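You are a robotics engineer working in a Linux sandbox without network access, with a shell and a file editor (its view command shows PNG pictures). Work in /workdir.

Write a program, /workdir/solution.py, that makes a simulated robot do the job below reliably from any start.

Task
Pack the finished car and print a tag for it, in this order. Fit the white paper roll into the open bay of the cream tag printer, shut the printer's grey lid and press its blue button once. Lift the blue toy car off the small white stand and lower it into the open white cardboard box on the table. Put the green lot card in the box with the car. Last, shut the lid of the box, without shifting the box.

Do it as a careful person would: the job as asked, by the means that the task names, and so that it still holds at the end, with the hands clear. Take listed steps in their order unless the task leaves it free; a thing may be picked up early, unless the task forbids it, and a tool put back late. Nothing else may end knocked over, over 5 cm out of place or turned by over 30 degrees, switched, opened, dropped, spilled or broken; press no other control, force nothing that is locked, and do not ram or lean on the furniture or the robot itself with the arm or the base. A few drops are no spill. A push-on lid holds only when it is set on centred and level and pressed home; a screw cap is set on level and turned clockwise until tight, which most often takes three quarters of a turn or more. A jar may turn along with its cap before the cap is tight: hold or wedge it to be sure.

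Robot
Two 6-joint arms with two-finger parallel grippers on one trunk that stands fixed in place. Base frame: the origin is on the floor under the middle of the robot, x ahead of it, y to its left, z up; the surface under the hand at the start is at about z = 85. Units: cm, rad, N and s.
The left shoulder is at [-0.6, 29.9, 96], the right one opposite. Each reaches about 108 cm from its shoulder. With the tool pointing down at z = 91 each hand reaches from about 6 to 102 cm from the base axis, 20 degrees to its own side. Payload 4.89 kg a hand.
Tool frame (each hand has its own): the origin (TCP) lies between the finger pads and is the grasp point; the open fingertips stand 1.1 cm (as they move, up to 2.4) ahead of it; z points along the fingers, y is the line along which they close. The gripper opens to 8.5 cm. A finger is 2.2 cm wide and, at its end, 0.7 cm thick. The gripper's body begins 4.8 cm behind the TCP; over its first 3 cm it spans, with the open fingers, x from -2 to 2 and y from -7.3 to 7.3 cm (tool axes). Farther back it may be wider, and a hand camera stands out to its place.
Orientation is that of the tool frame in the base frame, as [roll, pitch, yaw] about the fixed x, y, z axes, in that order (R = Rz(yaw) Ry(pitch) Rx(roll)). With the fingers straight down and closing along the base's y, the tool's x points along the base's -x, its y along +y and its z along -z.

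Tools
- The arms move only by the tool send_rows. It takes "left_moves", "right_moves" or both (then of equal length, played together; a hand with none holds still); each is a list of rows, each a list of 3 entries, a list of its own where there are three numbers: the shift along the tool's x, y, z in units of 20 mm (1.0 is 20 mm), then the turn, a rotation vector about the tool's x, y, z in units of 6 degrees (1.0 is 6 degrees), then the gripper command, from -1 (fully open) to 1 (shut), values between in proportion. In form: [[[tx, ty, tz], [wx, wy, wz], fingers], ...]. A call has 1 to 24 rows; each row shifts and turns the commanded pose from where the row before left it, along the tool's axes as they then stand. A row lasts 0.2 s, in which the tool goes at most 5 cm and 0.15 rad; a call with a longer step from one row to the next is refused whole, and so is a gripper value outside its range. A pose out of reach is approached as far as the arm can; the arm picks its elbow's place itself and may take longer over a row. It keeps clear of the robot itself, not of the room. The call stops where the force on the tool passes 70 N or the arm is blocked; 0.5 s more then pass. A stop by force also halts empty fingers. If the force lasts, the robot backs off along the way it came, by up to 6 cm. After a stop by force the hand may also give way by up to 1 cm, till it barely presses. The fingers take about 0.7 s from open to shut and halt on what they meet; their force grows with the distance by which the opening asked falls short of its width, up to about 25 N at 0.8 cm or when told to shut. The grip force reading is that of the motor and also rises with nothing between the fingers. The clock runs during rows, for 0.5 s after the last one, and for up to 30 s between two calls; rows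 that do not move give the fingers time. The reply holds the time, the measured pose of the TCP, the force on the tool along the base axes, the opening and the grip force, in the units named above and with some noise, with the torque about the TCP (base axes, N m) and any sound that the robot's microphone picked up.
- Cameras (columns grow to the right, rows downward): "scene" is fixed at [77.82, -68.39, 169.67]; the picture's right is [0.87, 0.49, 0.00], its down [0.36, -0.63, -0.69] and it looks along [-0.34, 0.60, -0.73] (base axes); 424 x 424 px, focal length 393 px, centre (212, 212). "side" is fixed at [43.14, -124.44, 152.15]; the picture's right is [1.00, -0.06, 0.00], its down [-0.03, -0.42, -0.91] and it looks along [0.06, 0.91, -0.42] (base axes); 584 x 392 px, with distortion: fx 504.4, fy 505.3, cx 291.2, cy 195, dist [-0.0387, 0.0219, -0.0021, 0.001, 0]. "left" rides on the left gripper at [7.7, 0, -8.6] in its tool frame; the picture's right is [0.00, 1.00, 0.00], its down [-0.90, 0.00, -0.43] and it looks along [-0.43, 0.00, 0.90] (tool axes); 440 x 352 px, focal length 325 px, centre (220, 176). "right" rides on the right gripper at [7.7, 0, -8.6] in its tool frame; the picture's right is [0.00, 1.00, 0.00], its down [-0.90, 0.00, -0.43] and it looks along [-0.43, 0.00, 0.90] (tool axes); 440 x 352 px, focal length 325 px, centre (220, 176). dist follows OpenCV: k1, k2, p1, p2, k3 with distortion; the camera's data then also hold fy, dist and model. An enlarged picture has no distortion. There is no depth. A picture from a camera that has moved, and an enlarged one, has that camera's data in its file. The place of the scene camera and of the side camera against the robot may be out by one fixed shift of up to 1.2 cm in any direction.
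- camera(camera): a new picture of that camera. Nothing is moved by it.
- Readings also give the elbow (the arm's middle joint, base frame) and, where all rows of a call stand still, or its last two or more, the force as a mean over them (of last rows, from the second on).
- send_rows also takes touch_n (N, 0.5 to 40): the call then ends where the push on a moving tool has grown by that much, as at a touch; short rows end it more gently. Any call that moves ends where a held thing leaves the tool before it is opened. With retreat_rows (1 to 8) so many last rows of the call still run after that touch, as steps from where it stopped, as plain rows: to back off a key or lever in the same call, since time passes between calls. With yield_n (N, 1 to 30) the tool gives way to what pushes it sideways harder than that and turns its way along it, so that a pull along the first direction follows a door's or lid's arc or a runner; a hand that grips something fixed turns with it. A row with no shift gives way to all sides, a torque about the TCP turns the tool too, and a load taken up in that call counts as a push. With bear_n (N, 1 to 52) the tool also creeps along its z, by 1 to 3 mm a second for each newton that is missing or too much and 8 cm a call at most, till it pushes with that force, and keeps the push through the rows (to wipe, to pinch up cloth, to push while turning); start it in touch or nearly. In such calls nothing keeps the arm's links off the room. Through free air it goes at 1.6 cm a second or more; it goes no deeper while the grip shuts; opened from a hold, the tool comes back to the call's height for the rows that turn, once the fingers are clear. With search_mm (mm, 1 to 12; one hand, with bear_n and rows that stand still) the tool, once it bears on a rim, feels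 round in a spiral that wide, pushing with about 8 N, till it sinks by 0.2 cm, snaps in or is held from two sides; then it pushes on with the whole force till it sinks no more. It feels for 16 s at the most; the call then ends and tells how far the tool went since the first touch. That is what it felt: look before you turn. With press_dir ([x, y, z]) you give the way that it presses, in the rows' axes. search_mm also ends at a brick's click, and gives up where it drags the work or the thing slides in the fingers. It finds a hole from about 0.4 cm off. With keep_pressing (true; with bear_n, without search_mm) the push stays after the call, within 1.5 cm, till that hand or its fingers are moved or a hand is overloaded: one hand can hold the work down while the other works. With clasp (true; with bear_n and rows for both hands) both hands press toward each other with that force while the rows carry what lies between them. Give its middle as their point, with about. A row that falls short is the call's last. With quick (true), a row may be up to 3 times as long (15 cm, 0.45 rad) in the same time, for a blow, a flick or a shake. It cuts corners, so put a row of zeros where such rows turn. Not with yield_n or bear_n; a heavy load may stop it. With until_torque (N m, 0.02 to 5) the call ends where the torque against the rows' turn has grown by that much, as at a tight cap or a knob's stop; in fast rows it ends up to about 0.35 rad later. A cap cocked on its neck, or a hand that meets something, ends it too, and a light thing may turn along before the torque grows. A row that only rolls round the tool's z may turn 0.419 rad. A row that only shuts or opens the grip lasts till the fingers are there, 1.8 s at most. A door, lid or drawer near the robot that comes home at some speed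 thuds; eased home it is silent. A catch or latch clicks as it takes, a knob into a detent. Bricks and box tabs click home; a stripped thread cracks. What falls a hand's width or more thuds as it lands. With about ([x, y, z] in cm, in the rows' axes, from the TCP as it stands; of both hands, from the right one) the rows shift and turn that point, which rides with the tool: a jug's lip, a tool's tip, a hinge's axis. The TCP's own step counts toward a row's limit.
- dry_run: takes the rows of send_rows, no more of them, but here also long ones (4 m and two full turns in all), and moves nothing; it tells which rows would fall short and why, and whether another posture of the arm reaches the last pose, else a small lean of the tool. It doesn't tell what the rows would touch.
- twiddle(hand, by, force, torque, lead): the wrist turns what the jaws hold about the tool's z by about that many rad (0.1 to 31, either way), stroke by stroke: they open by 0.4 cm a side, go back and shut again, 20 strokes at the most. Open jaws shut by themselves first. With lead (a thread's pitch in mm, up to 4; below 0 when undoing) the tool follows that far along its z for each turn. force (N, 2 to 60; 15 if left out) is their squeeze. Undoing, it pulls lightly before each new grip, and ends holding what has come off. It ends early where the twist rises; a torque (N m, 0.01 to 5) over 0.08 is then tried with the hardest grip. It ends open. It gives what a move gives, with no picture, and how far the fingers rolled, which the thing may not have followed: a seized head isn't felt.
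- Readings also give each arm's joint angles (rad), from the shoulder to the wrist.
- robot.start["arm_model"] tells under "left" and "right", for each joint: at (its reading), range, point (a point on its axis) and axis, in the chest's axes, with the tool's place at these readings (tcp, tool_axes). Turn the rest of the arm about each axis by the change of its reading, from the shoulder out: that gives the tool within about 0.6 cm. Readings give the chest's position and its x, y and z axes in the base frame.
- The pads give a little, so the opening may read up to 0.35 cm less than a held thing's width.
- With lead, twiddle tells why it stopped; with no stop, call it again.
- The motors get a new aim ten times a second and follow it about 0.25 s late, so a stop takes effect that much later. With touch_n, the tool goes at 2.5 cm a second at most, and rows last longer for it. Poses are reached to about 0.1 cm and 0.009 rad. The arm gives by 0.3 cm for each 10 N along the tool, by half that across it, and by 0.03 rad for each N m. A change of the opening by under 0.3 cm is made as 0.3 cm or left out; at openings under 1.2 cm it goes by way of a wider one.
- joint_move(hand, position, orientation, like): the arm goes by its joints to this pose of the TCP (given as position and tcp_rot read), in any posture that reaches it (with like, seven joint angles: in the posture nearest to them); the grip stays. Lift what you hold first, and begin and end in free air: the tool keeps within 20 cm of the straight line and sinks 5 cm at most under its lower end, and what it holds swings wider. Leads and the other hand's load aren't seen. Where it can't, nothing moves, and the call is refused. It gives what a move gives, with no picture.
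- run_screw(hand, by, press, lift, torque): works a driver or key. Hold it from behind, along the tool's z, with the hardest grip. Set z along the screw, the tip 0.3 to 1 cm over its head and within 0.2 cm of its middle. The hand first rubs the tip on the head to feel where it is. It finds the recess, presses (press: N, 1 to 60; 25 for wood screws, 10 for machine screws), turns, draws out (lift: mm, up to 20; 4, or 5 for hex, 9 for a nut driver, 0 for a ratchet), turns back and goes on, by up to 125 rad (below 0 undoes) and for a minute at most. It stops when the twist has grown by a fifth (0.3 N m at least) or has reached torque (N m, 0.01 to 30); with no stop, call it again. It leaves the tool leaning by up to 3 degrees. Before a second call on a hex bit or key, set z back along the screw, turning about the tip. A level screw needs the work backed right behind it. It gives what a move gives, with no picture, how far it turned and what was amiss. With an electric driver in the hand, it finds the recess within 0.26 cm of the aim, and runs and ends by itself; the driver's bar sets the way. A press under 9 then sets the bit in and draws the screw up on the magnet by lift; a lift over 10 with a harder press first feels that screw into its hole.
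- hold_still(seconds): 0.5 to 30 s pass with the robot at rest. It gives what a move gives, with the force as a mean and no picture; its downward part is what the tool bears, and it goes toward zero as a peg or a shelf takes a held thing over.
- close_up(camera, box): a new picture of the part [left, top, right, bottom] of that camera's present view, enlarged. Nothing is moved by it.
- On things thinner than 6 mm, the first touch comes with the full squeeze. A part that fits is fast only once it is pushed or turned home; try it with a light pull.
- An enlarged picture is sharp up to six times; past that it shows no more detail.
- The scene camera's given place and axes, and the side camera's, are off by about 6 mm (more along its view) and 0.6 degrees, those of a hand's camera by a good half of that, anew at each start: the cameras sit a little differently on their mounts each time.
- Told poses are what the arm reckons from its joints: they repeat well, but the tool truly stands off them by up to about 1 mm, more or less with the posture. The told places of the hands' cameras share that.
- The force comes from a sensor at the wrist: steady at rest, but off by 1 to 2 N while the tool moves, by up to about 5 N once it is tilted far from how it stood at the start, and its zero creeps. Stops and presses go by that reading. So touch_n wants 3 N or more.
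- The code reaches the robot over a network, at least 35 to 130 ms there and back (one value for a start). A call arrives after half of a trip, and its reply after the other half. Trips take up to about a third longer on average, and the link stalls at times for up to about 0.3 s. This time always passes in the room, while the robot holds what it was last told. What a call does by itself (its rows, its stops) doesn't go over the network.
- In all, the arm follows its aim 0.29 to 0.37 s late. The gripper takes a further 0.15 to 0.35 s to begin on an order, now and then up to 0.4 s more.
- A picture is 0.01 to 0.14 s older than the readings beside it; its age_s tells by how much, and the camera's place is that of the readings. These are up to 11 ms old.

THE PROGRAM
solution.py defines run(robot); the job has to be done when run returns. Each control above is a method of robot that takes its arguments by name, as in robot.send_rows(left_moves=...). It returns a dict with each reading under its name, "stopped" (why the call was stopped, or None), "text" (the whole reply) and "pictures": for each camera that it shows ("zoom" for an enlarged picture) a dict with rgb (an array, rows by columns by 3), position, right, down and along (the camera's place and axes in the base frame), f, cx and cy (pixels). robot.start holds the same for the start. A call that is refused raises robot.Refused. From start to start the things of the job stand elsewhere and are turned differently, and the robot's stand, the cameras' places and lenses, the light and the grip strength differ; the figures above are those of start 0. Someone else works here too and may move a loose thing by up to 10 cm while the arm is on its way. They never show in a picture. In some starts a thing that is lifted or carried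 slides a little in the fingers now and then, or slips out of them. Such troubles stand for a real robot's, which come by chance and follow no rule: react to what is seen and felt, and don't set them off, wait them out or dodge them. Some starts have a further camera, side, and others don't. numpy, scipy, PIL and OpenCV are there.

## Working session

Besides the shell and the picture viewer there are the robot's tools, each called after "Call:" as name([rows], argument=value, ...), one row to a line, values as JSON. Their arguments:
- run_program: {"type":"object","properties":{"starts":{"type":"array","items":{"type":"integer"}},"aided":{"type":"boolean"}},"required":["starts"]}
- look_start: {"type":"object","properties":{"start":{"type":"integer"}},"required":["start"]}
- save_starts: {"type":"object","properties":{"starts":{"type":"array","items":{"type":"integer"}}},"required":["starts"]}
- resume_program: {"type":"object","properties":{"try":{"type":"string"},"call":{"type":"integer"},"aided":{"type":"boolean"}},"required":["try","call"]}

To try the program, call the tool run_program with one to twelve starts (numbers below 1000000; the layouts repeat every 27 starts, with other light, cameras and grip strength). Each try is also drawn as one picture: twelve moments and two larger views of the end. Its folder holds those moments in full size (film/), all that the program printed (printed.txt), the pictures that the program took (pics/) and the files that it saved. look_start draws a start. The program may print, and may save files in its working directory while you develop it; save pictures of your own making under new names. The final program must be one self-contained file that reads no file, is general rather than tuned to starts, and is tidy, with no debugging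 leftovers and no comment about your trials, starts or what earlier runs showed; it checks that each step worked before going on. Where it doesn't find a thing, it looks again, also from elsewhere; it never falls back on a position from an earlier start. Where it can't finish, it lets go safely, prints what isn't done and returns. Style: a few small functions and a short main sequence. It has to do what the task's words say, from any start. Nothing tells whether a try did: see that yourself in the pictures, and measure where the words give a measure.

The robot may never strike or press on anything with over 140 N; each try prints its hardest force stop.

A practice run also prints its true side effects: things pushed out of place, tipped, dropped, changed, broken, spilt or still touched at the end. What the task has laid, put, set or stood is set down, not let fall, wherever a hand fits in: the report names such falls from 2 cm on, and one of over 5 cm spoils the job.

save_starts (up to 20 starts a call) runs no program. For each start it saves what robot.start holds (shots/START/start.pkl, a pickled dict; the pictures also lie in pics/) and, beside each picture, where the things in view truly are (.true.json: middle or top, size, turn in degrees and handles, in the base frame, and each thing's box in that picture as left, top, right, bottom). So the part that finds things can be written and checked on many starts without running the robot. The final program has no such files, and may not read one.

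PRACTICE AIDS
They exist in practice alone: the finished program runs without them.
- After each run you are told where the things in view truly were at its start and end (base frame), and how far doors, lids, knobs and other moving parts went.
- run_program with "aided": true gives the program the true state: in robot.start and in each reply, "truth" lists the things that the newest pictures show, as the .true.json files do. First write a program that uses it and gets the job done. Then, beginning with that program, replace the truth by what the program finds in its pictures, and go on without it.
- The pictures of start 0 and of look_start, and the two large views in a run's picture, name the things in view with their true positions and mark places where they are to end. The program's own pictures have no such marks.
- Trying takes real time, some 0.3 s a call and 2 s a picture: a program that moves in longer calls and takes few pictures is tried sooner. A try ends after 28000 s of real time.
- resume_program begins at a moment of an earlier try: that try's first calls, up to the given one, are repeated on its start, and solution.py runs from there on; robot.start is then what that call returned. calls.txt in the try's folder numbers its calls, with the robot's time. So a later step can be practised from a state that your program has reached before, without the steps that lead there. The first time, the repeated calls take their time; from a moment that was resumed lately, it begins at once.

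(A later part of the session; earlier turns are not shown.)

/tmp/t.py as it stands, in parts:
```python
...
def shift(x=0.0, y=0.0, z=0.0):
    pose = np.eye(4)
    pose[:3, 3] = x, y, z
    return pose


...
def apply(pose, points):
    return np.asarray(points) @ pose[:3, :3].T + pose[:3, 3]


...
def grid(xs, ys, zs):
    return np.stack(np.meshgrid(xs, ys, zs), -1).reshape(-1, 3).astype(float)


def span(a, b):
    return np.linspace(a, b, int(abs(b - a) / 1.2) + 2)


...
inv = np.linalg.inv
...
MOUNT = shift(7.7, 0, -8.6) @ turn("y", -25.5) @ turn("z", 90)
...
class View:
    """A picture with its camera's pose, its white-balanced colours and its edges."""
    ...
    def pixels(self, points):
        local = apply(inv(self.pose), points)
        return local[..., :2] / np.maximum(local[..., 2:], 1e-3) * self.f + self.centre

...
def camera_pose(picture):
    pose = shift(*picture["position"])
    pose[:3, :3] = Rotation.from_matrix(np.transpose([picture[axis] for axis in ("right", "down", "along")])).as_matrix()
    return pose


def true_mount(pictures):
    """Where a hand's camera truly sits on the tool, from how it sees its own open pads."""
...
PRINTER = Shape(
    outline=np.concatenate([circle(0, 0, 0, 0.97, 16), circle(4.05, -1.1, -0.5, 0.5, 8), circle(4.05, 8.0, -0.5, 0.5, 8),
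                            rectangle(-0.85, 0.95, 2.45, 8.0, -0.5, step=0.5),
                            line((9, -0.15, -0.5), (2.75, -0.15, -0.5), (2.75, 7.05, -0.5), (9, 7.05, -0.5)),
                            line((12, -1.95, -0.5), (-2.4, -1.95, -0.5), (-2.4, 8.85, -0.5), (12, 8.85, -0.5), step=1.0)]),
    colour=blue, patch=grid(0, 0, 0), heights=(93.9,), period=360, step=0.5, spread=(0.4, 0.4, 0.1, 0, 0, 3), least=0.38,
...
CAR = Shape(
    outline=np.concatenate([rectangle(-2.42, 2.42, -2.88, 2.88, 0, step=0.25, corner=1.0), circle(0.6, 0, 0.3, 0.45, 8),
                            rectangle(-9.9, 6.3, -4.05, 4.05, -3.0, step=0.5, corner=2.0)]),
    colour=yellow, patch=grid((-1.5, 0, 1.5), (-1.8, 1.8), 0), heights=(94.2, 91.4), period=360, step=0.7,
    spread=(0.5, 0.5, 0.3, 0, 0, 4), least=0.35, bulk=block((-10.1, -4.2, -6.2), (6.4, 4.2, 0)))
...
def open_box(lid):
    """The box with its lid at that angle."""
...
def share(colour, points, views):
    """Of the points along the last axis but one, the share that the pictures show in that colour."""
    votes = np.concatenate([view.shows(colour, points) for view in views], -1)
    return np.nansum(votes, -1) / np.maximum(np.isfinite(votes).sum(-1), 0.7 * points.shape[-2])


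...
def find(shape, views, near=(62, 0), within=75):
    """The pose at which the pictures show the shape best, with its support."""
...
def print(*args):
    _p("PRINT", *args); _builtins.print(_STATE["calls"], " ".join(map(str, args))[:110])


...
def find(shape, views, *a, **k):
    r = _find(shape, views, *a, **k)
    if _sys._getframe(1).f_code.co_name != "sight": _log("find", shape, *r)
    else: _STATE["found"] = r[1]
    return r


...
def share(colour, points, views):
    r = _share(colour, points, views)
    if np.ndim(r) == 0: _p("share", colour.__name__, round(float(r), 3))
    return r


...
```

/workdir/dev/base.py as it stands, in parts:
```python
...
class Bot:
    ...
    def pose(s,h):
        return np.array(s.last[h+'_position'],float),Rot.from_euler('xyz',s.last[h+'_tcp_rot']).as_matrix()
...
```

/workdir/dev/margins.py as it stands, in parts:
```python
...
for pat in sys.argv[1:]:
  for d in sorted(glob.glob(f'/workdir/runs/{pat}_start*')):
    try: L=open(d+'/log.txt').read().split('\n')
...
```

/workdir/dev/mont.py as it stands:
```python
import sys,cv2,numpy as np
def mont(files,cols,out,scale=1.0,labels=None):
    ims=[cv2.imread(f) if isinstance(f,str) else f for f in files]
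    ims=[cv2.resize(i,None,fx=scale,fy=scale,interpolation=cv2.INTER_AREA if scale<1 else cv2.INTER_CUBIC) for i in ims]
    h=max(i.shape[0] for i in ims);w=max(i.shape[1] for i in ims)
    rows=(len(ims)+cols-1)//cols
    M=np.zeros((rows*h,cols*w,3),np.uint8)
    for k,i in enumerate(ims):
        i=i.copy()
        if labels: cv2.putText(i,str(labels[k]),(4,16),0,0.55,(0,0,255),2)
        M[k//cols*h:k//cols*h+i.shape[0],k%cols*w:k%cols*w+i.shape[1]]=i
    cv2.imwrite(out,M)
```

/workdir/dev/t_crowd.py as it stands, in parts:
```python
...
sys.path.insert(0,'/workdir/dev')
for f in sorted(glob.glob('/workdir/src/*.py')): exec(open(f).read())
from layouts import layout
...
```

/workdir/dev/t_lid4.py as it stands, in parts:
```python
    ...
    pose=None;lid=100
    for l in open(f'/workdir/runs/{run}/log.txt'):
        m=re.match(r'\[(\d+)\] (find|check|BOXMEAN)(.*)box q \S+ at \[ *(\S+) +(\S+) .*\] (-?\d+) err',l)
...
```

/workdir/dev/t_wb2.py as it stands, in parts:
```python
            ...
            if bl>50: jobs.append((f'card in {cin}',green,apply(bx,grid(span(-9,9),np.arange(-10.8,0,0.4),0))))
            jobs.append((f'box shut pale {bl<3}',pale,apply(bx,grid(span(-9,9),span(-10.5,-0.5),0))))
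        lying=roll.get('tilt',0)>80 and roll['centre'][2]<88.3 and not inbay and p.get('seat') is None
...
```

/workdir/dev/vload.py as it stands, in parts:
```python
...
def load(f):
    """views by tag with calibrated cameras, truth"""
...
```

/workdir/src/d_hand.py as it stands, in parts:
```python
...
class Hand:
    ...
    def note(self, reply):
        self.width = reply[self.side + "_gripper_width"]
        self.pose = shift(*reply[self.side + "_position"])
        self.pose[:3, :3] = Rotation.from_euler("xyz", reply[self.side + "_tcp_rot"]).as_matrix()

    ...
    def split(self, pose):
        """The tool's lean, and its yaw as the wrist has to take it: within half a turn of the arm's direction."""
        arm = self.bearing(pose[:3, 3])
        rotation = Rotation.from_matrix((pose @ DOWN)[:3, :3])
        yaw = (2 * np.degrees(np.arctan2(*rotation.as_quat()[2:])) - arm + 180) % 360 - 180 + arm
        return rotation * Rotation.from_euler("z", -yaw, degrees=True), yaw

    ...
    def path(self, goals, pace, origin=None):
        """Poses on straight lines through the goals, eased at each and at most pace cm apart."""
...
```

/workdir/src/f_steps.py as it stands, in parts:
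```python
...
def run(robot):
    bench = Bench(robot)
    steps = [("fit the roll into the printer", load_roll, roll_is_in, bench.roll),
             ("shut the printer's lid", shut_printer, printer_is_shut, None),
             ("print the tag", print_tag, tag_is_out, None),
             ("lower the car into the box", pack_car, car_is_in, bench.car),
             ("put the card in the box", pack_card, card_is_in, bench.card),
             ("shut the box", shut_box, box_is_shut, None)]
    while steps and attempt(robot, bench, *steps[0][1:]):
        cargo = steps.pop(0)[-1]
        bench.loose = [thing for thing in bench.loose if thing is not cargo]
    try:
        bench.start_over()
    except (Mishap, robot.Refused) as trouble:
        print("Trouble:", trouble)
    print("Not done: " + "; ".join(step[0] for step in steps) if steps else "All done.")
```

View /workdir/view/m1.png

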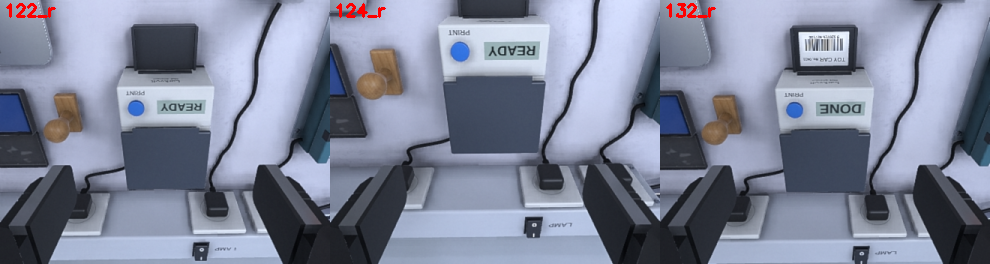

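```bash
cd /workdir && cat > dev/t_checks.py <<'E'
import glob,sys,json,collections
for f in sorted(glob.glob('/workdir/src/*.py')): exec(open(f).read())
def pic(f):
    j=json.load(open(f)); j['rgb']=cv2.imread(f.replace('.json','.png'))[...,::-1]; return j
R=collections.defaultdict(list)
for pat in sys.argv[1:]:
  for d in sorted(glob.glob(f'/workdir/runs/{pat}_start*')):
    if 'All done' not in open(d+'/printed.txt').read() or glob.glob(d+'/log.txt'): continue
    tag=d.split('/')[-1].replace('_start','/'); corr={}
    for side,n in ('left','001'),('right','002'):
        ps=[pic(f'{d}/pics/000_{side}.json'),pic(f'{d}/pics/{n}_{side}.json')]
        corr[side]=inv(MOUNT)@true_mount(ps); R['mount tilt'].append((np.degrees(np.arccos(min(1,corr[side][2,2]))),tag))
    def view(f):
        p=pic(f); return View(p,camera_pose(p)@corr['left' if 'left' in f else 'right'])
    J={f:json.load(open(f)) for f in sorted(glob.glob(d+'/pics/*.json'))}
    P=[f for f,j in J.items() if 'right' in f and j['position'][0]>70 and j['position'][2]<125 and abs(j['along'][1])<0.1]
    for f,name,patch in (P[-3],'roll in',grid((6.1,6.9,7.7),np.linspace(1.25,5.65,9),-1.9)),(P[-2],'lid shut',grid((3.2,5,7),(-1.1,3.45,8),0.2)):
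        v=view(f); pose,q=find(PRINTER,[v],v.pose[:2,3]+(6.5,-3.4),4)
        R[name].append((share(pale,apply(pose,patch),[v]),tag)); R[name+' q'].append((q,tag))
        if name=='roll in':
            u,w=np.round(v.pixels(apply(pose,patch))).astype(int).T; R['roll in 10% level'].append((np.percentile((v.rgb[w,u]-(0,0,-0.05)).min(1),10),tag))
    B=[f for f,j in J.items() if 'left' in f and j['along'][2]<-0.995 and abs(j['position'][2]-125.7)<0.7]
    v=view(B[-2]); box,q=find(open_box(100),[v],v.pose[:2,3],7); R['box q'].append((q,tag))
    R['card in'].append((share(green,apply(box,grid(span(-9,9),np.arange(-10.8,0,0.4),0)),[v]),tag))
    v=view(B[-1]); top=apply(box,grid(span(-9,9),span(-10.5,-0.5),0))
    R['box shut pale'].append((share(pale,top,[v]),tag)); R['box shut blue'].append((share(blue,top,[v]),tag))
    u,w=np.round(v.pixels(top)).astype(int).T; R['box 15% level'].append((np.percentile((v.rgb[w,u]-(0,0,-0.05)).min(1),15),tag))
    v=view(B[2]); car,q=find(CAR,[v],apply(box,(0,-5.6,0)),5)
    if car is None: print(tag,'no car'); continue
    R['car q'].append((q,tag)); R['car z'].append((car[2,3],tag)); R['car align'].append((abs(car[:3,0]@box[:3,0]),tag))
for k,v in R.items():
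    v=sorted(v); s=lambda t:f'{t[0]:.3f}@{t[1]}'
    print(f'{k:18} n={len(v)} med {v[len(v)//2][0]:.3f} low',*map(s,v[:3]),'high',*map(s,v[-2:]))
E
timeout 570 python3 dev/t_checks.py '07[4-9]' '08?' '09?'
```

```text
mount tilt         n=138 med 0.000 low 0.000@074/1062 0.000@074/1062 0.000@074/1063 high 0.000@078/1081 0.000@084/1110
roll in            n=69 med 1.000 low 0.000@078/1082 0.000@084/1108 0.000@084/1111 high 1.000@094/1141 1.000@094/1145
roll in q          n=69 med 0.768 low 0.496@090/1181 0.521@078/1082 0.526@084/1111 high 0.789@084/1109 0.808@078/1079
roll in 10% level  n=69 med 0.920 low 0.335@078/1082 0.345@084/1111 0.349@084/1108 high 1.010@078/1084 1.013@084/1110
lid shut           n=69 med 0.000 low 0.000@074/1062 0.000@074/1063 0.000@074/1064 high 0.000@094/1141 0.000@094/1145
lid shut q         n=69 med 0.523 low 0.498@078/1084 0.499@084/1110 0.499@083/1099 high 0.546@075/1071 0.560@074/1067
box q              n=69 med 0.640 low 0.379@082/1093 0.460@084/1109 0.471@083/1098 high 0.772@090/1181 0.780@084/1105
card in            n=69 med 0.111 low 0.024@078/1154 0.061@090/1114 0.072@094/1124 high 0.153@082/1091 0.166@075/1074
box shut pale      n=69 med 1.000 low 0.988@074/1062 0.988@074/1063 0.988@074/1085 high 1.000@094/1126 1.000@094/1141
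box shut blue      n=69 med 0.000 low 0.000@074/1062 0.000@074/1063 0.000@074/1064 high 0.000@094/1141 0.000@094/1145
box 15% level      n=69 med 0.873 low 0.811@082/1092 0.811@084/1109 0.813@083/1098 high 0.919@082/1089 0.942@075/1075
car q              n=69 med 0.774 low 0.645@074/1066 0.710@094/1123 0.713@082/1086 high 0.853@090/1114 0.869@084/1112
car z              n=69 med 91.512 low 90.953@084/1105 90.955@075/1078 91.035@074/1069 high 91.831@084/1112 91.904@083/1116
car align          n=69 med 1.000 low 0.999@078/1154 1.000@094/1123 1.000@094/1141 high 1.000@075/1070 1.000@094/1133
```

```bash
cd /workdir && for r in 078_start1082 084_start1108 084_start1111 090_start1181 094_start1145; do echo -n "$r: "; grep -n camera runs/$r/calls.txt | cut -d: -f1 | sed -n 14,20p | tr '\n' ' '; echo; done; python3 - <<'E'
import sys,glob,cv2
sys.path.insert(0,'/workdir/dev')
from mont import mont
fs=[sorted(glob.glob(f'/workdir/runs/{r}/pics/*left.png'))[-2] for r in ('078_start1154','090_start1114','094_start1124')]
mont([cv2.imread(f) for f in fs],3,'/workdir/view/m1.png',1,[f.split('/')[-3][-4:] for f in fs])
E
```

```text
078_start1082: 45 62 71 78 88 98 108 
084_start1108: 44 61 70 87 94 99 103 
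084_start1111: 45 62 71 78 88 93 97 
090_start1181: 45 62 71 88 95 100 104 
094_start1145: 44 61 70 77 82 86 89 
```

View /workdir/view/m1.png

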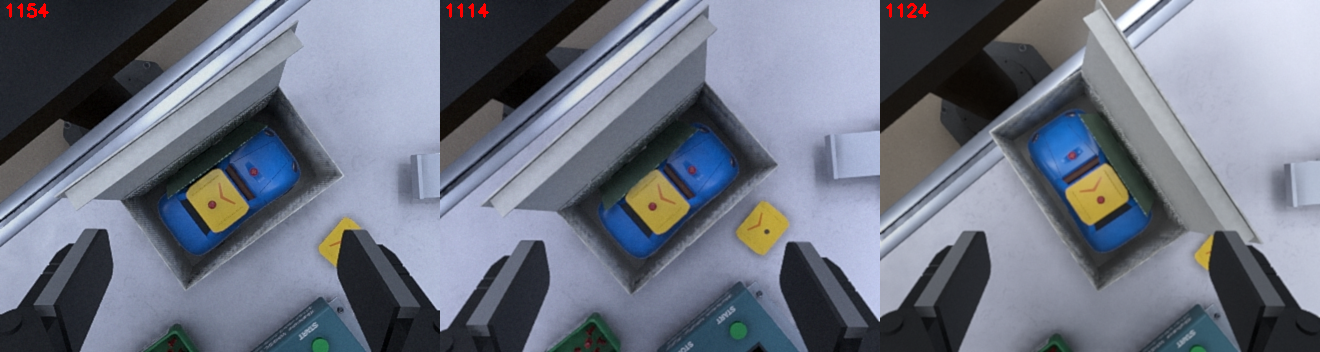

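```bash
cd /workdir && python3 - <<'E'
import sys,glob,cv2,json
sys.path.insert(0,'/workdir/dev')
from mont import mont
ims,labs=[],[]
for r in '084_start1108','090_start1181':
    P=[f for f in sorted(glob.glob(f'/workdir/runs/{r}/pics/*right.json')) if json.load(open(f))['position'][0]>70 and json.load(open(f))['position'][2]<125]
    for f in P[-4:]: ims.append(cv2.imread(f.replace('.json','.png'))[:260,90:350]); labs.append(r[-4:]+' '+f.split('/')[-1][:3])
mont(ims,4,'/workdir/view/m1.png',1,labs)
E
sed -n 62,95p runs/090_start1181/calls.txt | awk '{printf "%s:%s%s ",$1,$2,($4=="camera"?"C":"")}'; cat runs/084_start1108/printed.txt
```

```text
62:110.3C 63:112.1 64:114.2 65:118.7 66:123.6 67:125.9 68:127.2 69:129.1 70:131.8 71:131.8C 72:132.9 73:134.8 74:139.5 75:140.4 76:141.9 77:142.8 78:144.3 79:145.2 80:146.9 81:152.0 82:156.8 83:161.7 84:163.7 85:165.0 86:166.9 87:169.6 88:169.7C 89:171.6 90:174.1 91:176.6 92:177.9 93:179.7 94:181.9 95:182.0C All done.
```

View /workdir/view/m1.png

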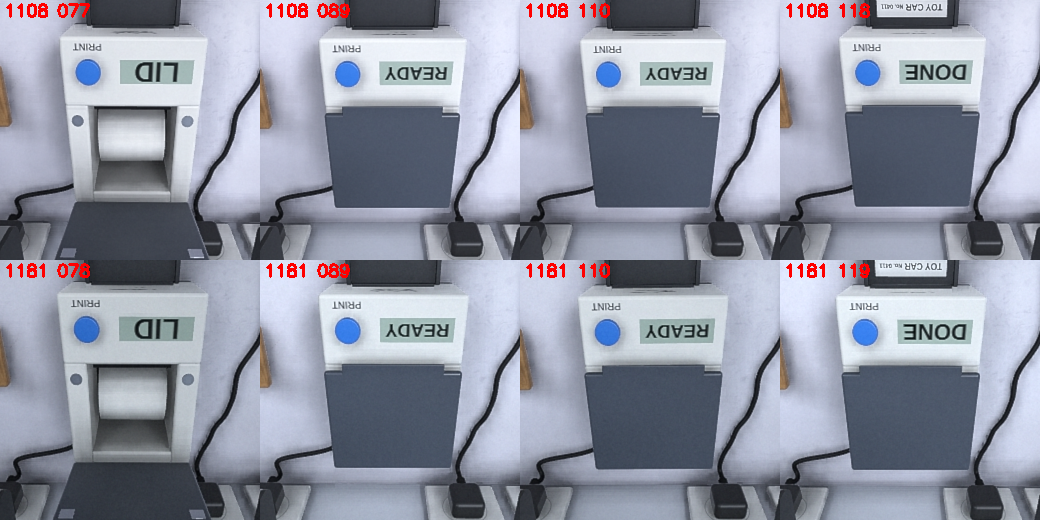

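```bash
cd /workdir && cat > dev/t_checks2.py <<'E'
src=open('/workdir/dev/t_checks.py').read()
exec(src[:src.index("R=collections")])
R=collections.defaultdict(list)
def g2(lo): return lambda r,g,b:(g>1.05*r)&(g>b)&(g>0.525*(r+b))&(r>lo)&(r>0.7*g)
def g3(r,g,b): return (g>1.08*r)&(g>b)&(g>0.54*(r+b))&(r>0.1)&(r>0.6*g)
def g4(r,g,b): return (g>1.1*r)&(g>1.05*b)&(r>0.1)&(r>0.6*g)
for pat in sys.argv[1:]:
  for d in sorted(glob.glob(f'/workdir/runs/{pat}_start*')):
    if 'All done' not in open(d+'/printed.txt').read() or glob.glob(d+'/log.txt'): continue
    tag=d.split('/')[-1].replace('_start','/')
    view=lambda f:(lambda p:View(p,camera_pose(p)))(pic(f))
    J={f:json.load(open(f)) for f in sorted(glob.glob(d+'/pics/*.json'))}
    P=[f for f,j in J.items() if 'right' in f and j['position'][0]>70 and j['position'][2]<125 and abs(j['along'][1])<0.1]
    for f in P[-4:-1]:
        v=view(f); pose,q=find(PRINTER,[v],v.pose[:2,3]+(6.5,-3.4),4); k='open' if q>0.62 else 'shut'
        if k=='open' and share(pale,apply(pose,grid((6.1,6.9,7.7),np.linspace(1.25,5.65,9),-1.9)),[v])<0.9: k='empty'
        for name,xs in ('old',(3.2,5,7)),('new',(3.8,5.4,7)):
            R[f'{name} {k}'].append((max(share(pale,apply(shift(dx,dy)@pose,grid(xs,(-1.1,3.45,8),0.2)),[v]) for dx,dy in ((0,0),(-.4,0),(0,.3),(0,-.3))) if k=='shut' else share(pale,apply(pose,grid(xs,(-1.1,3.45,8),0.2)),[v]),tag))
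    B=[f for f,j in J.items() if 'left' in f and j['along'][2]<-0.995 and abs(j['position'][2]-125.7)<0.7]
    v,v0=view(B[-2]),view(B[2]); box,q=find(open_box(100),[v0],v0.pose[:2,3],7); pts=apply(box,grid(span(-9,9),np.arange(-10.8,0,0.4),0))
    for name,c in ('.2',g2(.2)),('.14',g2(.14)),('.1',g2(.1)),('g3',g3),('g4',g4):
        R['card '+name].append((share(c,pts,[v]),tag)); R['none '+name].append((share(c,pts,[v0]),tag))
for k,v in sorted(R.items()):
    v=sorted(v); s=lambda t:f'{t[0]:.3f}@{t[1][4:]}'
    print(f'{k:10} n={len(v)} med {v[len(v)//2][0]:.3f} low',*map(s,v[:3]),'high',*map(s,v[-3:]))
E
timeout 570 python3 dev/t_checks2.py '07[4-9]' '08?' '09?'
```

```text
card .1    n=69 med 0.131 low 0.087@1096 0.094@1067 0.100@1103 high 0.170@1074 0.172@1104 0.181@1127
card .14   n=69 med 0.126 low 0.074@1154 0.087@1096 0.094@1067 high 0.168@1091 0.170@1074 0.170@1104
card .2    n=69 med 0.111 low 0.024@1154 0.065@1114 0.068@1124 high 0.161@1064 0.163@1074 0.163@1091
card g3    n=69 med 0.115 low 0.059@1082 0.072@1065 0.076@1111 high 0.148@1071 0.150@1100 0.155@1127
card g4    n=69 med 0.109 low 0.002@1111 0.007@1082 0.015@1067 high 0.139@1087 0.146@1127 0.148@1100
new empty  n=64 med 0.556 low 0.556@1063 0.556@1064 0.556@1065 high 0.667@1121 0.667@1122 0.667@1124
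new open   n=67 med 0.889 low 0.889@1063 0.889@1064 0.889@1065 high 1.000@1097 1.000@1112 1.000@1121
new shut   n=76 med 0.000 low 0.000@1062 0.000@1063 0.000@1064 high 0.000@1133 0.000@1141 0.000@1145
none .1    n=69 med 0.000 low 0.000@1062 0.000@1063 0.000@1064 high 0.004@1095 0.004@1103 0.007@1125
none .14   n=69 med 0.000 low 0.000@1062 0.000@1063 0.000@1064 high 0.004@1095 0.004@1103 0.007@1125
none .2    n=69 med 0.000 low 0.000@1062 0.000@1063 0.000@1064 high 0.004@1095 0.004@1103 0.007@1125
none g3    n=69 med 0.000 low 0.000@1062 0.000@1063 0.000@1064 high 0.000@1133 0.000@1141 0.000@1145
none g4    n=69 med 0.000 low 0.000@1062 0.000@1063 0.000@1064 high 0.000@1133 0.000@1141 0.000@1145
old empty  n=64 med 0.667 low 0.667@1062 0.667@1063 0.667@1064 high 0.667@1133 0.667@1141 0.667@1145
old open   n=67 med 1.000 low 0.889@1072 0.889@1079 0.889@1084 high 1.000@1125 1.000@1126 1.000@1141
old shut   n=76 med 0.222 low 0.222@1062 0.222@1063 0.222@1064 high 0.222@1133 0.222@1141 0.222@1145
```

```bash
cd /workdir && ls src dev old && wc -l src/* && cat dev/build.sh && grep -n "green\|printer_is_shut\|card_is_in" src/*.py
```

```text
dev:
__pycache__
base.py
boxmove.py
build.sh
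edgeik.py
edgeik2.py
ends.py
exp_aside.py
exp_card.py
exp_carry.py
exp_carry2.py
exp_drag.py
exp_drop.py
exp_edge.py
exp_flat.py
exp_flat2.py
exp_flat3.py
exp_flat4.py
exp_inject.py
exp_lid.py
exp_reach.py
exp_res.py
exp_roll.py
exp_tag.py
exp_turn.py
hoik.py
ik.py
inj.sh
knuckle.py
knuckle2.py
knuckle3.py
layouts.py
lg.sh
margins.py
mkbox.py
mont.py
pics.py
plate.py
pp.py
reseat_eval.py
rl.py
seq.py
shutchk.py
slides.py
sub.py
summ.py
t1.py
t2.py
t3.py
t4.py
t5.py
t6.py
t7.py
t8.py
t9.py
t_bright.py
t_card2.py
t_card23.py
t_checks.py
t_checks2.py
t_clip.py
t_cover.py
t_crowd.py
t_crowd2.py
t_drag.py
t_drag2.py
t_edge.py
t_false.py
t_far.py
t_green.py
t_ho.py
t_lid.py
t_lid2.py
t_lid3.py
t_lid4.py
t_lying.py
t_meet.py
t_mount.py
t_mount2.py
t_mount3.py
t_mount4.py
t_moved.py
t_nominal.py
t_reseat.py
t_reseat2.py
t_reseat3.py
t_wb.py
t_wb2.py
t_wb3.py
t_wrist.py
tail.py
viz.py
vload.py

old:
b_vision_wb_old.py
final047.py
final059.py
final069.py
final074.py
final078.py
final082.py
final083.py
final090.py
final094.py
src015
src022
src025
src033
src040
src044
src046
src051
src061
src069
src078

src:
a_geom.py
b_vision.py
c_things.py
d_hand.py
e_bench.py
f_steps.py
   59 src/a_geom.py
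  160 src/b_vision.py
  149 src/c_things.py
  180 src/d_hand.py
   87 src/e_bench.py
  421 src/f_steps.py
 1056 total
#!/bin/bash
# usage: build.sh [final]
cd /workdir
if [ "$1" = final ]; then cat src/*.py > solution.py; else cat src/*.py dev/tail.py > solution.py; fi
python3 -m py_compile solution.py && wc -l solution.py
src/c_things.py:15:def green(r, g, b):
src/c_things.py:62:    colour=green, patch=grid((-5, -2, 2, 5), (-2.6, 0, 2.6), 0), heights=(85.1, 87.3, 89.5, 91.7, 93.9), period=180, step=1.0,
src/f_steps.py:155:def printer_is_shut(bench):
src/f_steps.py:375:def card_is_in(bench):
src/f_steps.py:377:    return share(green, apply(bench.box.pose, grid(span(-9, 9), np.arange(-10.8, 0, 0.4), 0)), [view]) > 0.015
src/f_steps.py:409:             ("shut the printer's lid", shut_printer, printer_is_shut, None),
src/f_steps.py:412:             ("put the card in the box", pack_card, card_is_in, bench.card),
```

```bash
cd /workdir && cat src/a_geom.py src/b_vision.py src/c_things.py
```

```text
"""Loads a tag printer, prints a tag, packs a toy car and its lot card into a box and shuts the box.

Things are found by fitting their outlines to the hand cameras' pictures, and each step is checked by a look.
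Poses are 4x4 matrices in the base frame; lengths are in cm and angles in degrees.
"""
from collections import namedtuple
from contextlib import suppress
from itertools import cycle

import cv2
import numpy as np
from scipy.spatial.transform import Rotation, Slerp


def shift(x=0.0, y=0.0, z=0.0):
    pose = np.eye(4)
    pose[:3, 3] = x, y, z
    return pose


def turn(axis, degrees):
    pose = np.eye(4)
    pose[:3, :3] = Rotation.from_euler(axis, degrees, degrees=True).as_matrix()
    return pose


def apply(pose, points):
    return np.asarray(points) @ pose[:3, :3].T + pose[:3, 3]


def heading(pose):
    return np.degrees(np.arctan2(pose[1, 0], pose[0, 0]))


def apart(a, b):
    return np.linalg.norm(a[:3, 3] - b[:3, 3])


def raised(pose, height):
    return shift(z=max(0, height - pose[2, 3])) @ pose


def grid(xs, ys, zs):
    return np.stack(np.meshgrid(xs, ys, zs), -1).reshape(-1, 3).astype(float)


def span(a, b):
    return np.linspace(a, b, int(abs(b - a) / 1.2) + 2)


def block(low, high):
    """Points that fill the space between two corners."""
    return grid(*map(span, low, high))


inv = np.linalg.inv
DOWN = turn("y", 180)
MOUNT = shift(7.7, 0, -8.6) @ turn("y", -25.5) @ turn("z", 90)
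TABLE = 85.0


def line(*corners, step=0.7):
    """Points along a polyline, each with its direction."""
    pieces = []
    for a, b in zip(np.array(corners[:-1], float), np.array(corners[1:], float)):
        count = max(2, round(np.linalg.norm(b - a) / step))
        pieces += [(a + (b - a) * (k + 0.5) / count, b - a) for k in range(count)]
    return np.array(pieces)


def rectangle(x0, x1, y0, y1, z, step=0.7, corner=0.0):
    """The four sides of a level rectangle, less its rounded corners."""
    return np.concatenate([line((x0 + corner, y, z), (x1 - corner, y, z), step=step) for y in (y0, y1)]
                          + [line((x, y0 + corner, z), (x, y1 - corner, z), step=step) for x in (x0, x1)])


def circle(x, y, z, radius, count=24):
    angles = np.arange(count) * 2 * np.pi / count
    return np.array([((x + radius * c, y + radius * s, z), (-s, c, 0)) for c, s in zip(np.cos(angles), np.sin(angles))])


def placed(pose, outline):
    return np.stack([apply(pose, outline[:, 0]), outline[:, 1] @ pose[:3, :3].T], 1)


def balanced(rgb):
    """Colours relative to the table's white. Its cast is taken where it isn't overexposed; where it is, it stays white."""
    level, burnt = rgb.min(2), rgb > 250
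    white, sound = float(np.percentile(level, 87.5)), ~burnt.any(2)
    cast = np.median(rgb[sound & (level >= np.percentile(level[sound], 75))], 0)
    return np.maximum(rgb * cast.min() / cast, burnt * np.minimum(level, white)[..., None]) / white


class View:
    """A picture with its camera's pose, its white-balanced colours and its edges."""

    def __init__(self, picture, pose):
        self.pose, self.f = pose, picture["f"]
        self.centre = np.array([picture["cx"], picture["cy"]]) - 0.5
        rgb = cv2.GaussianBlur(picture["rgb"].astype(np.float32), (0, 0), 0.9)
        self.rgb = balanced(rgb)
        v, u = np.indices(rgb.shape[:2])
        self.hidden = (v > 225) & (abs(u - self.centre[0]) > 100)
        self.fields = {0: self.trace_edges()}

    def trace_edges(self):
        """Thin edges, each as a vector at twice the angle of its direction."""
        soft = np.sqrt(self.rgb)
        dx, dy = cv2.Sobel(soft, -1, 1, 0) / 8, cv2.Sobel(soft, -1, 0, 1) / 8
        field = np.dstack([(dy * dy - dx * dx).sum(2), -2 * (dx * dy).sum(2)])
        power = np.linalg.norm(field, axis=2) + 1e-12
        strength = np.sqrt(power)
        across = 0.5 * np.arctan2(-field[..., 1], -field[..., 0])
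        v, u = np.indices(strength.shape, np.float32)
        sides = [cv2.remap(strength, u + s * np.cos(across), v + s * np.sin(across), cv2.INTER_LINEAR) for s in (1, -1)]
        grain = np.percentile(strength, 30)
        weight = np.clip((strength - 2 * grain - 0.002) / 0.012, 0, 1) * (strength >= np.maximum(*sides))
        return field * (weight / power)[..., None].astype(np.float32)

    def edges(self, blur):
        if blur not in self.fields:
            self.fields[blur] = cv2.GaussianBlur(self.fields[0], (0, 0), blur) * (2.5 * blur)
            self.fields[blur][self.hidden] = np.nan
        return self.fields[blur]

    def pixels(self, points):
        local = apply(inv(self.pose), points)
        return local[..., :2] / np.maximum(local[..., 2:], 1e-3) * self.f + self.centre

    def hide(self, points):
        """Leaves out what a solid with these corners covers in the picture."""
        if apply(inv(self.pose), points)[:, 2].min() > 1:
            hull = cv2.convexHull(self.pixels(points).astype(np.int32))
            self.hidden |= cv2.fillConvexPoly(np.zeros(self.hidden.shape, np.uint8), hull, 1) > 0

    def shows(self, colour, points):
        """For each point: 1 where the picture has that colour, 0 where it hasn't, nan outside the picture."""
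        u, v = np.moveaxis(np.round(self.pixels(points)).astype(int), -1, 0)
        inside = (u >= 0) & (v >= 0) & (u < self.rgb.shape[1]) & (v < self.rgb.shape[0])
        mask = np.where(self.hidden, np.nan, colour(*np.moveaxis(self.rgb, -1, 0)))
        return np.where(inside, mask[v * inside, u * inside], np.nan)

    def agreement(self, outline, poses, slack):
        """For each pose and outline point: 1 on a like edge, about 0 elsewhere, nan outside the picture."""
        local = (inv(self.pose) @ poses).astype(np.float32)
        points = local[:, :3, :3] @ outline[:, 0].T.astype(np.float32) + local[:, :3, 3:]
        along = local[:, :3, :3] @ outline[:, 1].T.astype(np.float32)
        depth = np.maximum(points[:, 2], 1e-3)
        x, y = points[:, 0] / depth, points[:, 1] / depth
        dx, dy = along[:, 0] - x * along[:, 2], along[:, 1] - y * along[:, 2]
        blur = 2 ** int(np.clip(np.round(np.log2(slack * self.f / np.median(depth) + 1e-6)), 0, 4))
        u, v = x * np.float32(self.f) + np.float32(self.centre[0]), y * np.float32(self.f) + np.float32(self.centre[1])
        edge = cv2.remap(self.edges(blur), u, v, cv2.INTER_LINEAR, borderValue=(np.nan, np.nan))
        return np.clip((edge[..., 0] * (dx * dx - dy * dy) + edge[..., 1] * 2 * dx * dy) / (dx * dx + dy * dy + 1e-9), -0.2, 1)


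def support(outline, poses, views, slack=0.0):
    """How much of the outline lies on edges, from 0 to 1, for each pose."""
    scores = []
    for start in range(0, len(poses), 4000):
        hits = np.hstack([view.agreement(outline, poses[start:start + 4000], slack) for view in views])
        seen = np.maximum(np.isfinite(hits).sum(1), 0.8 * len(outline))
        scores.append(np.nansum(hits, 1) / seen)
    return np.concatenate(scores)


def nudged(pose, steps):
    """The pose after each step of x, y, z and three turns in its own axes."""
    moves = np.tile(np.eye(4), (len(steps), 1, 1))
    moves[:, :3, :3] = Rotation.from_rotvec(steps[:, 3:], degrees=True).as_matrix()
    moves[:, :3, 3] = steps[:, :3]
    return pose @ moves


def fit(outline, pose, spread, views):
    """Slides an outline onto the pictures' edges; gives its pose and its support."""
    random = np.random.default_rng(0)
    lever = np.radians(np.linalg.norm(outline[:, 0] - outline[:, 0].mean(0), axis=1).mean())
    mean, spread = np.zeros(6), np.array(spread, float)
    cover = np.diag(spread ** 2)
    slack = 0.5 * max(spread[:3].max(), spread[3:].max() * lever)
    for _ in range(16):
        steps = random.multivariate_normal(mean, cover, 250, method="eigh")
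        best = steps[np.argsort(-support(outline, nudged(pose, steps), views, slack))[:30]]
        cover = 0.35 * cover + 0.65 * (best - mean).T @ (best - mean) / len(best)
        mean, slack = best.mean(0), slack * 0.72
    pose = nudged(pose, mean[None])
    return pose[0], support(outline, pose, views)[0]


def mirrored(outline):
    """The outline together with its mirror image in y."""
    return np.concatenate([outline, outline * (1, -1, 1)])


OPEN_PADS = mirrored(np.concatenate([
    line((-1.06, 4.25, -1.6), (-1.06, 4.25, 0.5), step=0.2),
    line((-0.6, 4.25, 1.08), (0.6, 4.25, 1.08), step=0.12),
    line((1.0, 4.3, 0.89), (1.0, 4.87, 0.89), step=0.06),
    line((1.1, 4.92, -2.63), (1.1, 4.92, 0.5), step=0.2),
    line((1.1, 4.4, -2.63), (1.1, 4.4, 0.5), step=0.3),
    line((1.1, 4.4, -2.63), (1.1, 4.92, -2.63), step=0.07)]))


def camera_pose(picture):
    pose = shift(*picture["position"])
    pose[:3, :3] = Rotation.from_matrix(np.transpose([picture[axis] for axis in ("right", "down", "along")])).as_matrix()
    return pose


def true_mount(pictures):
    """Where a hand's camera truly sits on the tool, from how it sees its own open pads."""
    views = [View(picture, np.eye(4)) for picture in pictures]
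    for view in views:
        view.hidden[:] = False
    pads = placed(inv(MOUNT), OPEN_PADS)
    tries = [fit(pads, shift(z=depth), (0.3, 0.3, 0.4, 0, 0, 0.3), views) for depth in (-0.8, 0, 0.8)]
    error, quality = max(tries, key=lambda found: found[1])
    return MOUNT @ inv(error) if quality > 0.4 else MOUNT


def blue(r, g, b):
    return (b > 1.5 * r + 0.03) & (b > 1.1 * g)


def yellow(r, g, b):
    return (g > 1.4 * b + 0.05) & (r > g) & (r < 1.5 * g)


def orange(r, g, b):
    return (r > 1.5 * g + 0.05) & (g > 1.1 * b)


def green(r, g, b):
    return (g > 1.05 * r) & (g > b) & (g > 0.525 * (r + b)) & (r > 0.2) & (r > 0.7 * g)


def cardboard(r, g, b):
    return (g > 0.15) & (b > 0.84 * r) & (b < (1.09 - 0.125 * g) * r) & (abs(g - r) < 0.06 * r)


def dark(r, g, b):
    return (r < 0.45) & (g < 0.45) & (b < 0.45)


def pale(r, g, b):
    return (r > 0.55) & (g > 0.55) & (b > 0.5)


def paper(r, g, b):
    return (g > 0.97) & (r > 1.035 * b) & (abs(r - g) < 0.04)


# A shape's patch has its colour, and so has its origin, which lies at one of its heights. It looks the same after a
# turn by its period. Step and spread set the search for it, and least is the support that it needs. The origins: on the
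# roll's top face or in its middle, on the printer's button, the car's roof, the card's middle and the box's hinge.
Shape = namedtuple("Shape", "outline colour patch heights period step spread least bulk")
ROLL = Shape(
    outline=np.concatenate([circle(0, 0, 0, 2.9, 36), circle(0, 0, 0, 0.95, 16)]),
    colour=dark, patch=grid(0, 0, 0), heights=(91.0, 92.7, 99.4), period=0, step=0.5, spread=(0.4, 0.4, 0.1, 0, 0, 0), least=0.47,
    bulk=block((-2.9, -2.9, -6), (2.9, 2.9, 0)))
LYING_ROLL = Shape(
    outline=mirrored(np.concatenate([placed(turn("x", 90), circle(0, 0, 3, 2.9, 40)[3:18]),
                                     line((2.9, 0, 0), (2.9, 3, 0), step=0.45), line((-2.9, 0, 0), (-2.9, 3, 0), step=0.45)])),
    colour=paper, patch=grid((-1, 1), (-2, 0, 2), 2.7), heights=(87.9,), period=180, step=0.6, spread=(0.5, 0.5, 0.2, 0, 0, 4),
    least=0.45, bulk=block((-2.9, -3, -2.9), (2.9, 3, 2.9)))
PRINTER = Shape(
    outline=np.concatenate([circle(0, 0, 0, 0.97, 16), circle(4.05, -1.1, -0.5, 0.5, 8), circle(4.05, 8.0, -0.5, 0.5, 8),
                            rectangle(-0.85, 0.95, 2.45, 8.0, -0.5, step=0.5),
                            line((9, -0.15, -0.5), (2.75, -0.15, -0.5), (2.75, 7.05, -0.5), (9, 7.05, -0.5)),
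                            line((12, -1.95, -0.5), (-2.4, -1.95, -0.5), (-2.4, 8.85, -0.5), (12, 8.85, -0.5), step=1.0)]),
    colour=blue, patch=grid(0, 0, 0), heights=(93.9,), period=360, step=0.5, spread=(0.4, 0.4, 0.1, 0, 0, 3), least=0.38,
    bulk=np.vstack([block((-2.4, -2, -8), (12.5, 9, -0.5)), block((11, -2, 0), (12.5, 9, 10))]))
CAR = Shape(
    outline=np.concatenate([rectangle(-2.42, 2.42, -2.88, 2.88, 0, step=0.25, corner=1.0), circle(0.6, 0, 0.3, 0.45, 8),
                            rectangle(-9.9, 6.3, -4.05, 4.05, -3.0, step=0.5, corner=2.0)]),
    colour=yellow, patch=grid((-1.5, 0, 1.5), (-1.8, 1.8), 0), heights=(94.2, 91.4), period=360, step=0.7,
    spread=(0.5, 0.5, 0.3, 0, 0, 4), least=0.35, bulk=block((-10.1, -4.2, -6.2), (6.4, 4.2, 0)))
CARD = Shape(
    outline=rectangle(-6.35, 6.35, -3.8, 3.8, 0, step=0.5),
    colour=green, patch=grid((-5, -2, 2, 5), (-2.6, 0, 2.6), 0), heights=(85.1, 87.3, 89.5, 91.7, 93.9), period=180, step=1.0,
    spread=(0.7, 0.7, 1.0, 3, 5, 4), least=0.35, bulk=block((-6.4, -3.8, 0), (6.4, 3.8, 0)))
FLAT_CARD = CARD._replace(heights=(85.1,), spread=(0.7, 0.7, 0, 0, 0, 4))
CARD_REST = CARD._replace(bulk=block((-3.7, -2.1, -6.5), (3.7, 2.1, -0.5)))
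DRIVER = Shape(
    outline=circle(0, 0, 0, 1.7, 24),
    colour=orange, patch=grid(0, 0, 0), heights=(105.0,), period=0, step=0.5, spread=(0.4, 0.4, 0, 0, 0, 0), least=0.2,
    bulk=block((-2, -2, -18), (2, 2, 1.5)))
BOX_LID = np.concatenate([line((-9.75, 0, 0), (-9.75, -11.1, 0), (9.75, -11.1, 0), (9.75, 0, 0), step=1.0),
                          line((-9, -11.4, -1.7), (9, -11.4, -1.7), step=1.0)])


def open_box(lid):
    """The box with its lid at that angle."""
    swing = turn("x", -lid)
    outline = np.concatenate([rectangle(-9.7, 9.7, -11.1, -0.3, -0.25), placed(swing, BOX_LID)])
    patch = np.vstack([grid((-8, -3, 3, 8), (-9.7, -1.5), -1), grid((-8, 8), -5.6, -1),
                       apply(swing, grid((-8, -3, 3, 8), (-3, -6, -9), 0))])
    cover = np.vstack([block((-9.8, -11.2, 0), (9.8, 0, 0)), block((-9, -11.1, -2), (9, -11.1, -1))])
    bulk = np.vstack([block((-9.8, -11.2, -8.6), (9.8, 0, 0)), apply(swing, cover)])
    return Shape(outline, cardboard, patch, heights=(93.7,), period=360, step=1.5, spread=(0.8, 0.8, 0, 0, 0, 4), least=0.3, bulk=bulk)


def share(colour, points, views):
    """Of the points along the last axis but one, the share that the pictures show in that colour."""
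    votes = np.concatenate([view.shows(colour, points) for view in views], -1)
    return np.nansum(votes, -1) / np.maximum(np.isfinite(votes).sum(-1), 0.7 * points.shape[-2])


def tint(shape, poses, views):
    return share(shape.colour, shape.patch @ poses[:, :3, :3].transpose(0, 2, 1) + poses[:, None, :3, 3], views)


def find(shape, views, near=(62, 0), within=75):
    """The pose at which the pictures show the shape best, with its support."""
    offsets = np.arange(-within, within, shape.step)
    spots = grid(near[0] + offsets, near[1] + offsets, shape.heights)
    spots = spots[(np.hypot(*(spots[:, :2] - near[:2]).T) < within) & (share(shape.colour, spots[:, None], views) > 0.4)]
    poses = np.array([turn("z", yaw) for yaw in range(0, max(shape.period, 1), 9)], np.float32)[None].repeat(len(spots), 0)
    poses[..., :3, 3] = spots[:, None]
    poses = poses.reshape(-1, 4, 4)
    tints = tint(shape, poses, views)
    poses, tints = poses[tints > 0.4], tints[tints > 0.4]
    if not len(poses):
        return None, 0
    scores = tints ** 2 * support(shape.outline[::2], poses, views, 0.5 * shape.step)
    found = []
    for _ in range(6):
        start = poses[np.argmax(scores)].astype(float)
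        pose, quality = fit(shape.outline, start, shape.spread, views)
        found.append((pose, quality * min(1, 0.2 + tint(shape, pose[None], views)[0])))
        scores[(np.linalg.norm(poses[:, :3, 3] - start[:3, 3], axis=1) < 2) & (poses[:, :3, 0] @ start[:3, 0] > 0.95)] = -1
    return max(found, key=lambda result: result[1])


class Mishap(Exception):
    """A step went wrong in a way that a new try may put right."""


class Thing:
    """A thing on the table: the shapes that it may show and, while that is known, its pose."""

    def __init__(self, name, *shapes):
        self.name, self.shapes, self.shape, self.pose = name, shapes, shapes[0], None

    def search(self, views):
        for shape in self.shapes:
            pose, quality = find(shape, views)
            if self.pose is None and quality > shape.least:
                self.shape, self.pose = shape, pose

    def sight(self, *views):
        """Where the pictures show it, at or near its last place."""
        pose, quality = fit(self.shape.outline, self.pose, np.multiply(self.shape.spread, 0.7), views)
        if quality > 0.65:
            return pose
        elsewhere, better = find(self.shape, views, self.pose[:2, 3], 13)
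        if better > max(quality + 0.1, self.shape.least):
            return elsewhere
        if quality < 0.8 * self.shape.least:
            self.pose = None
            raise Mishap(f"the {self.name} is no longer in sight")
        return pose

    def check(self, *views):
        """Takes its pose anew from the pictures; tells how far it has moved."""
        before, self.pose = self.pose, self.sight(*views)
        return apart(before, self.pose)
```

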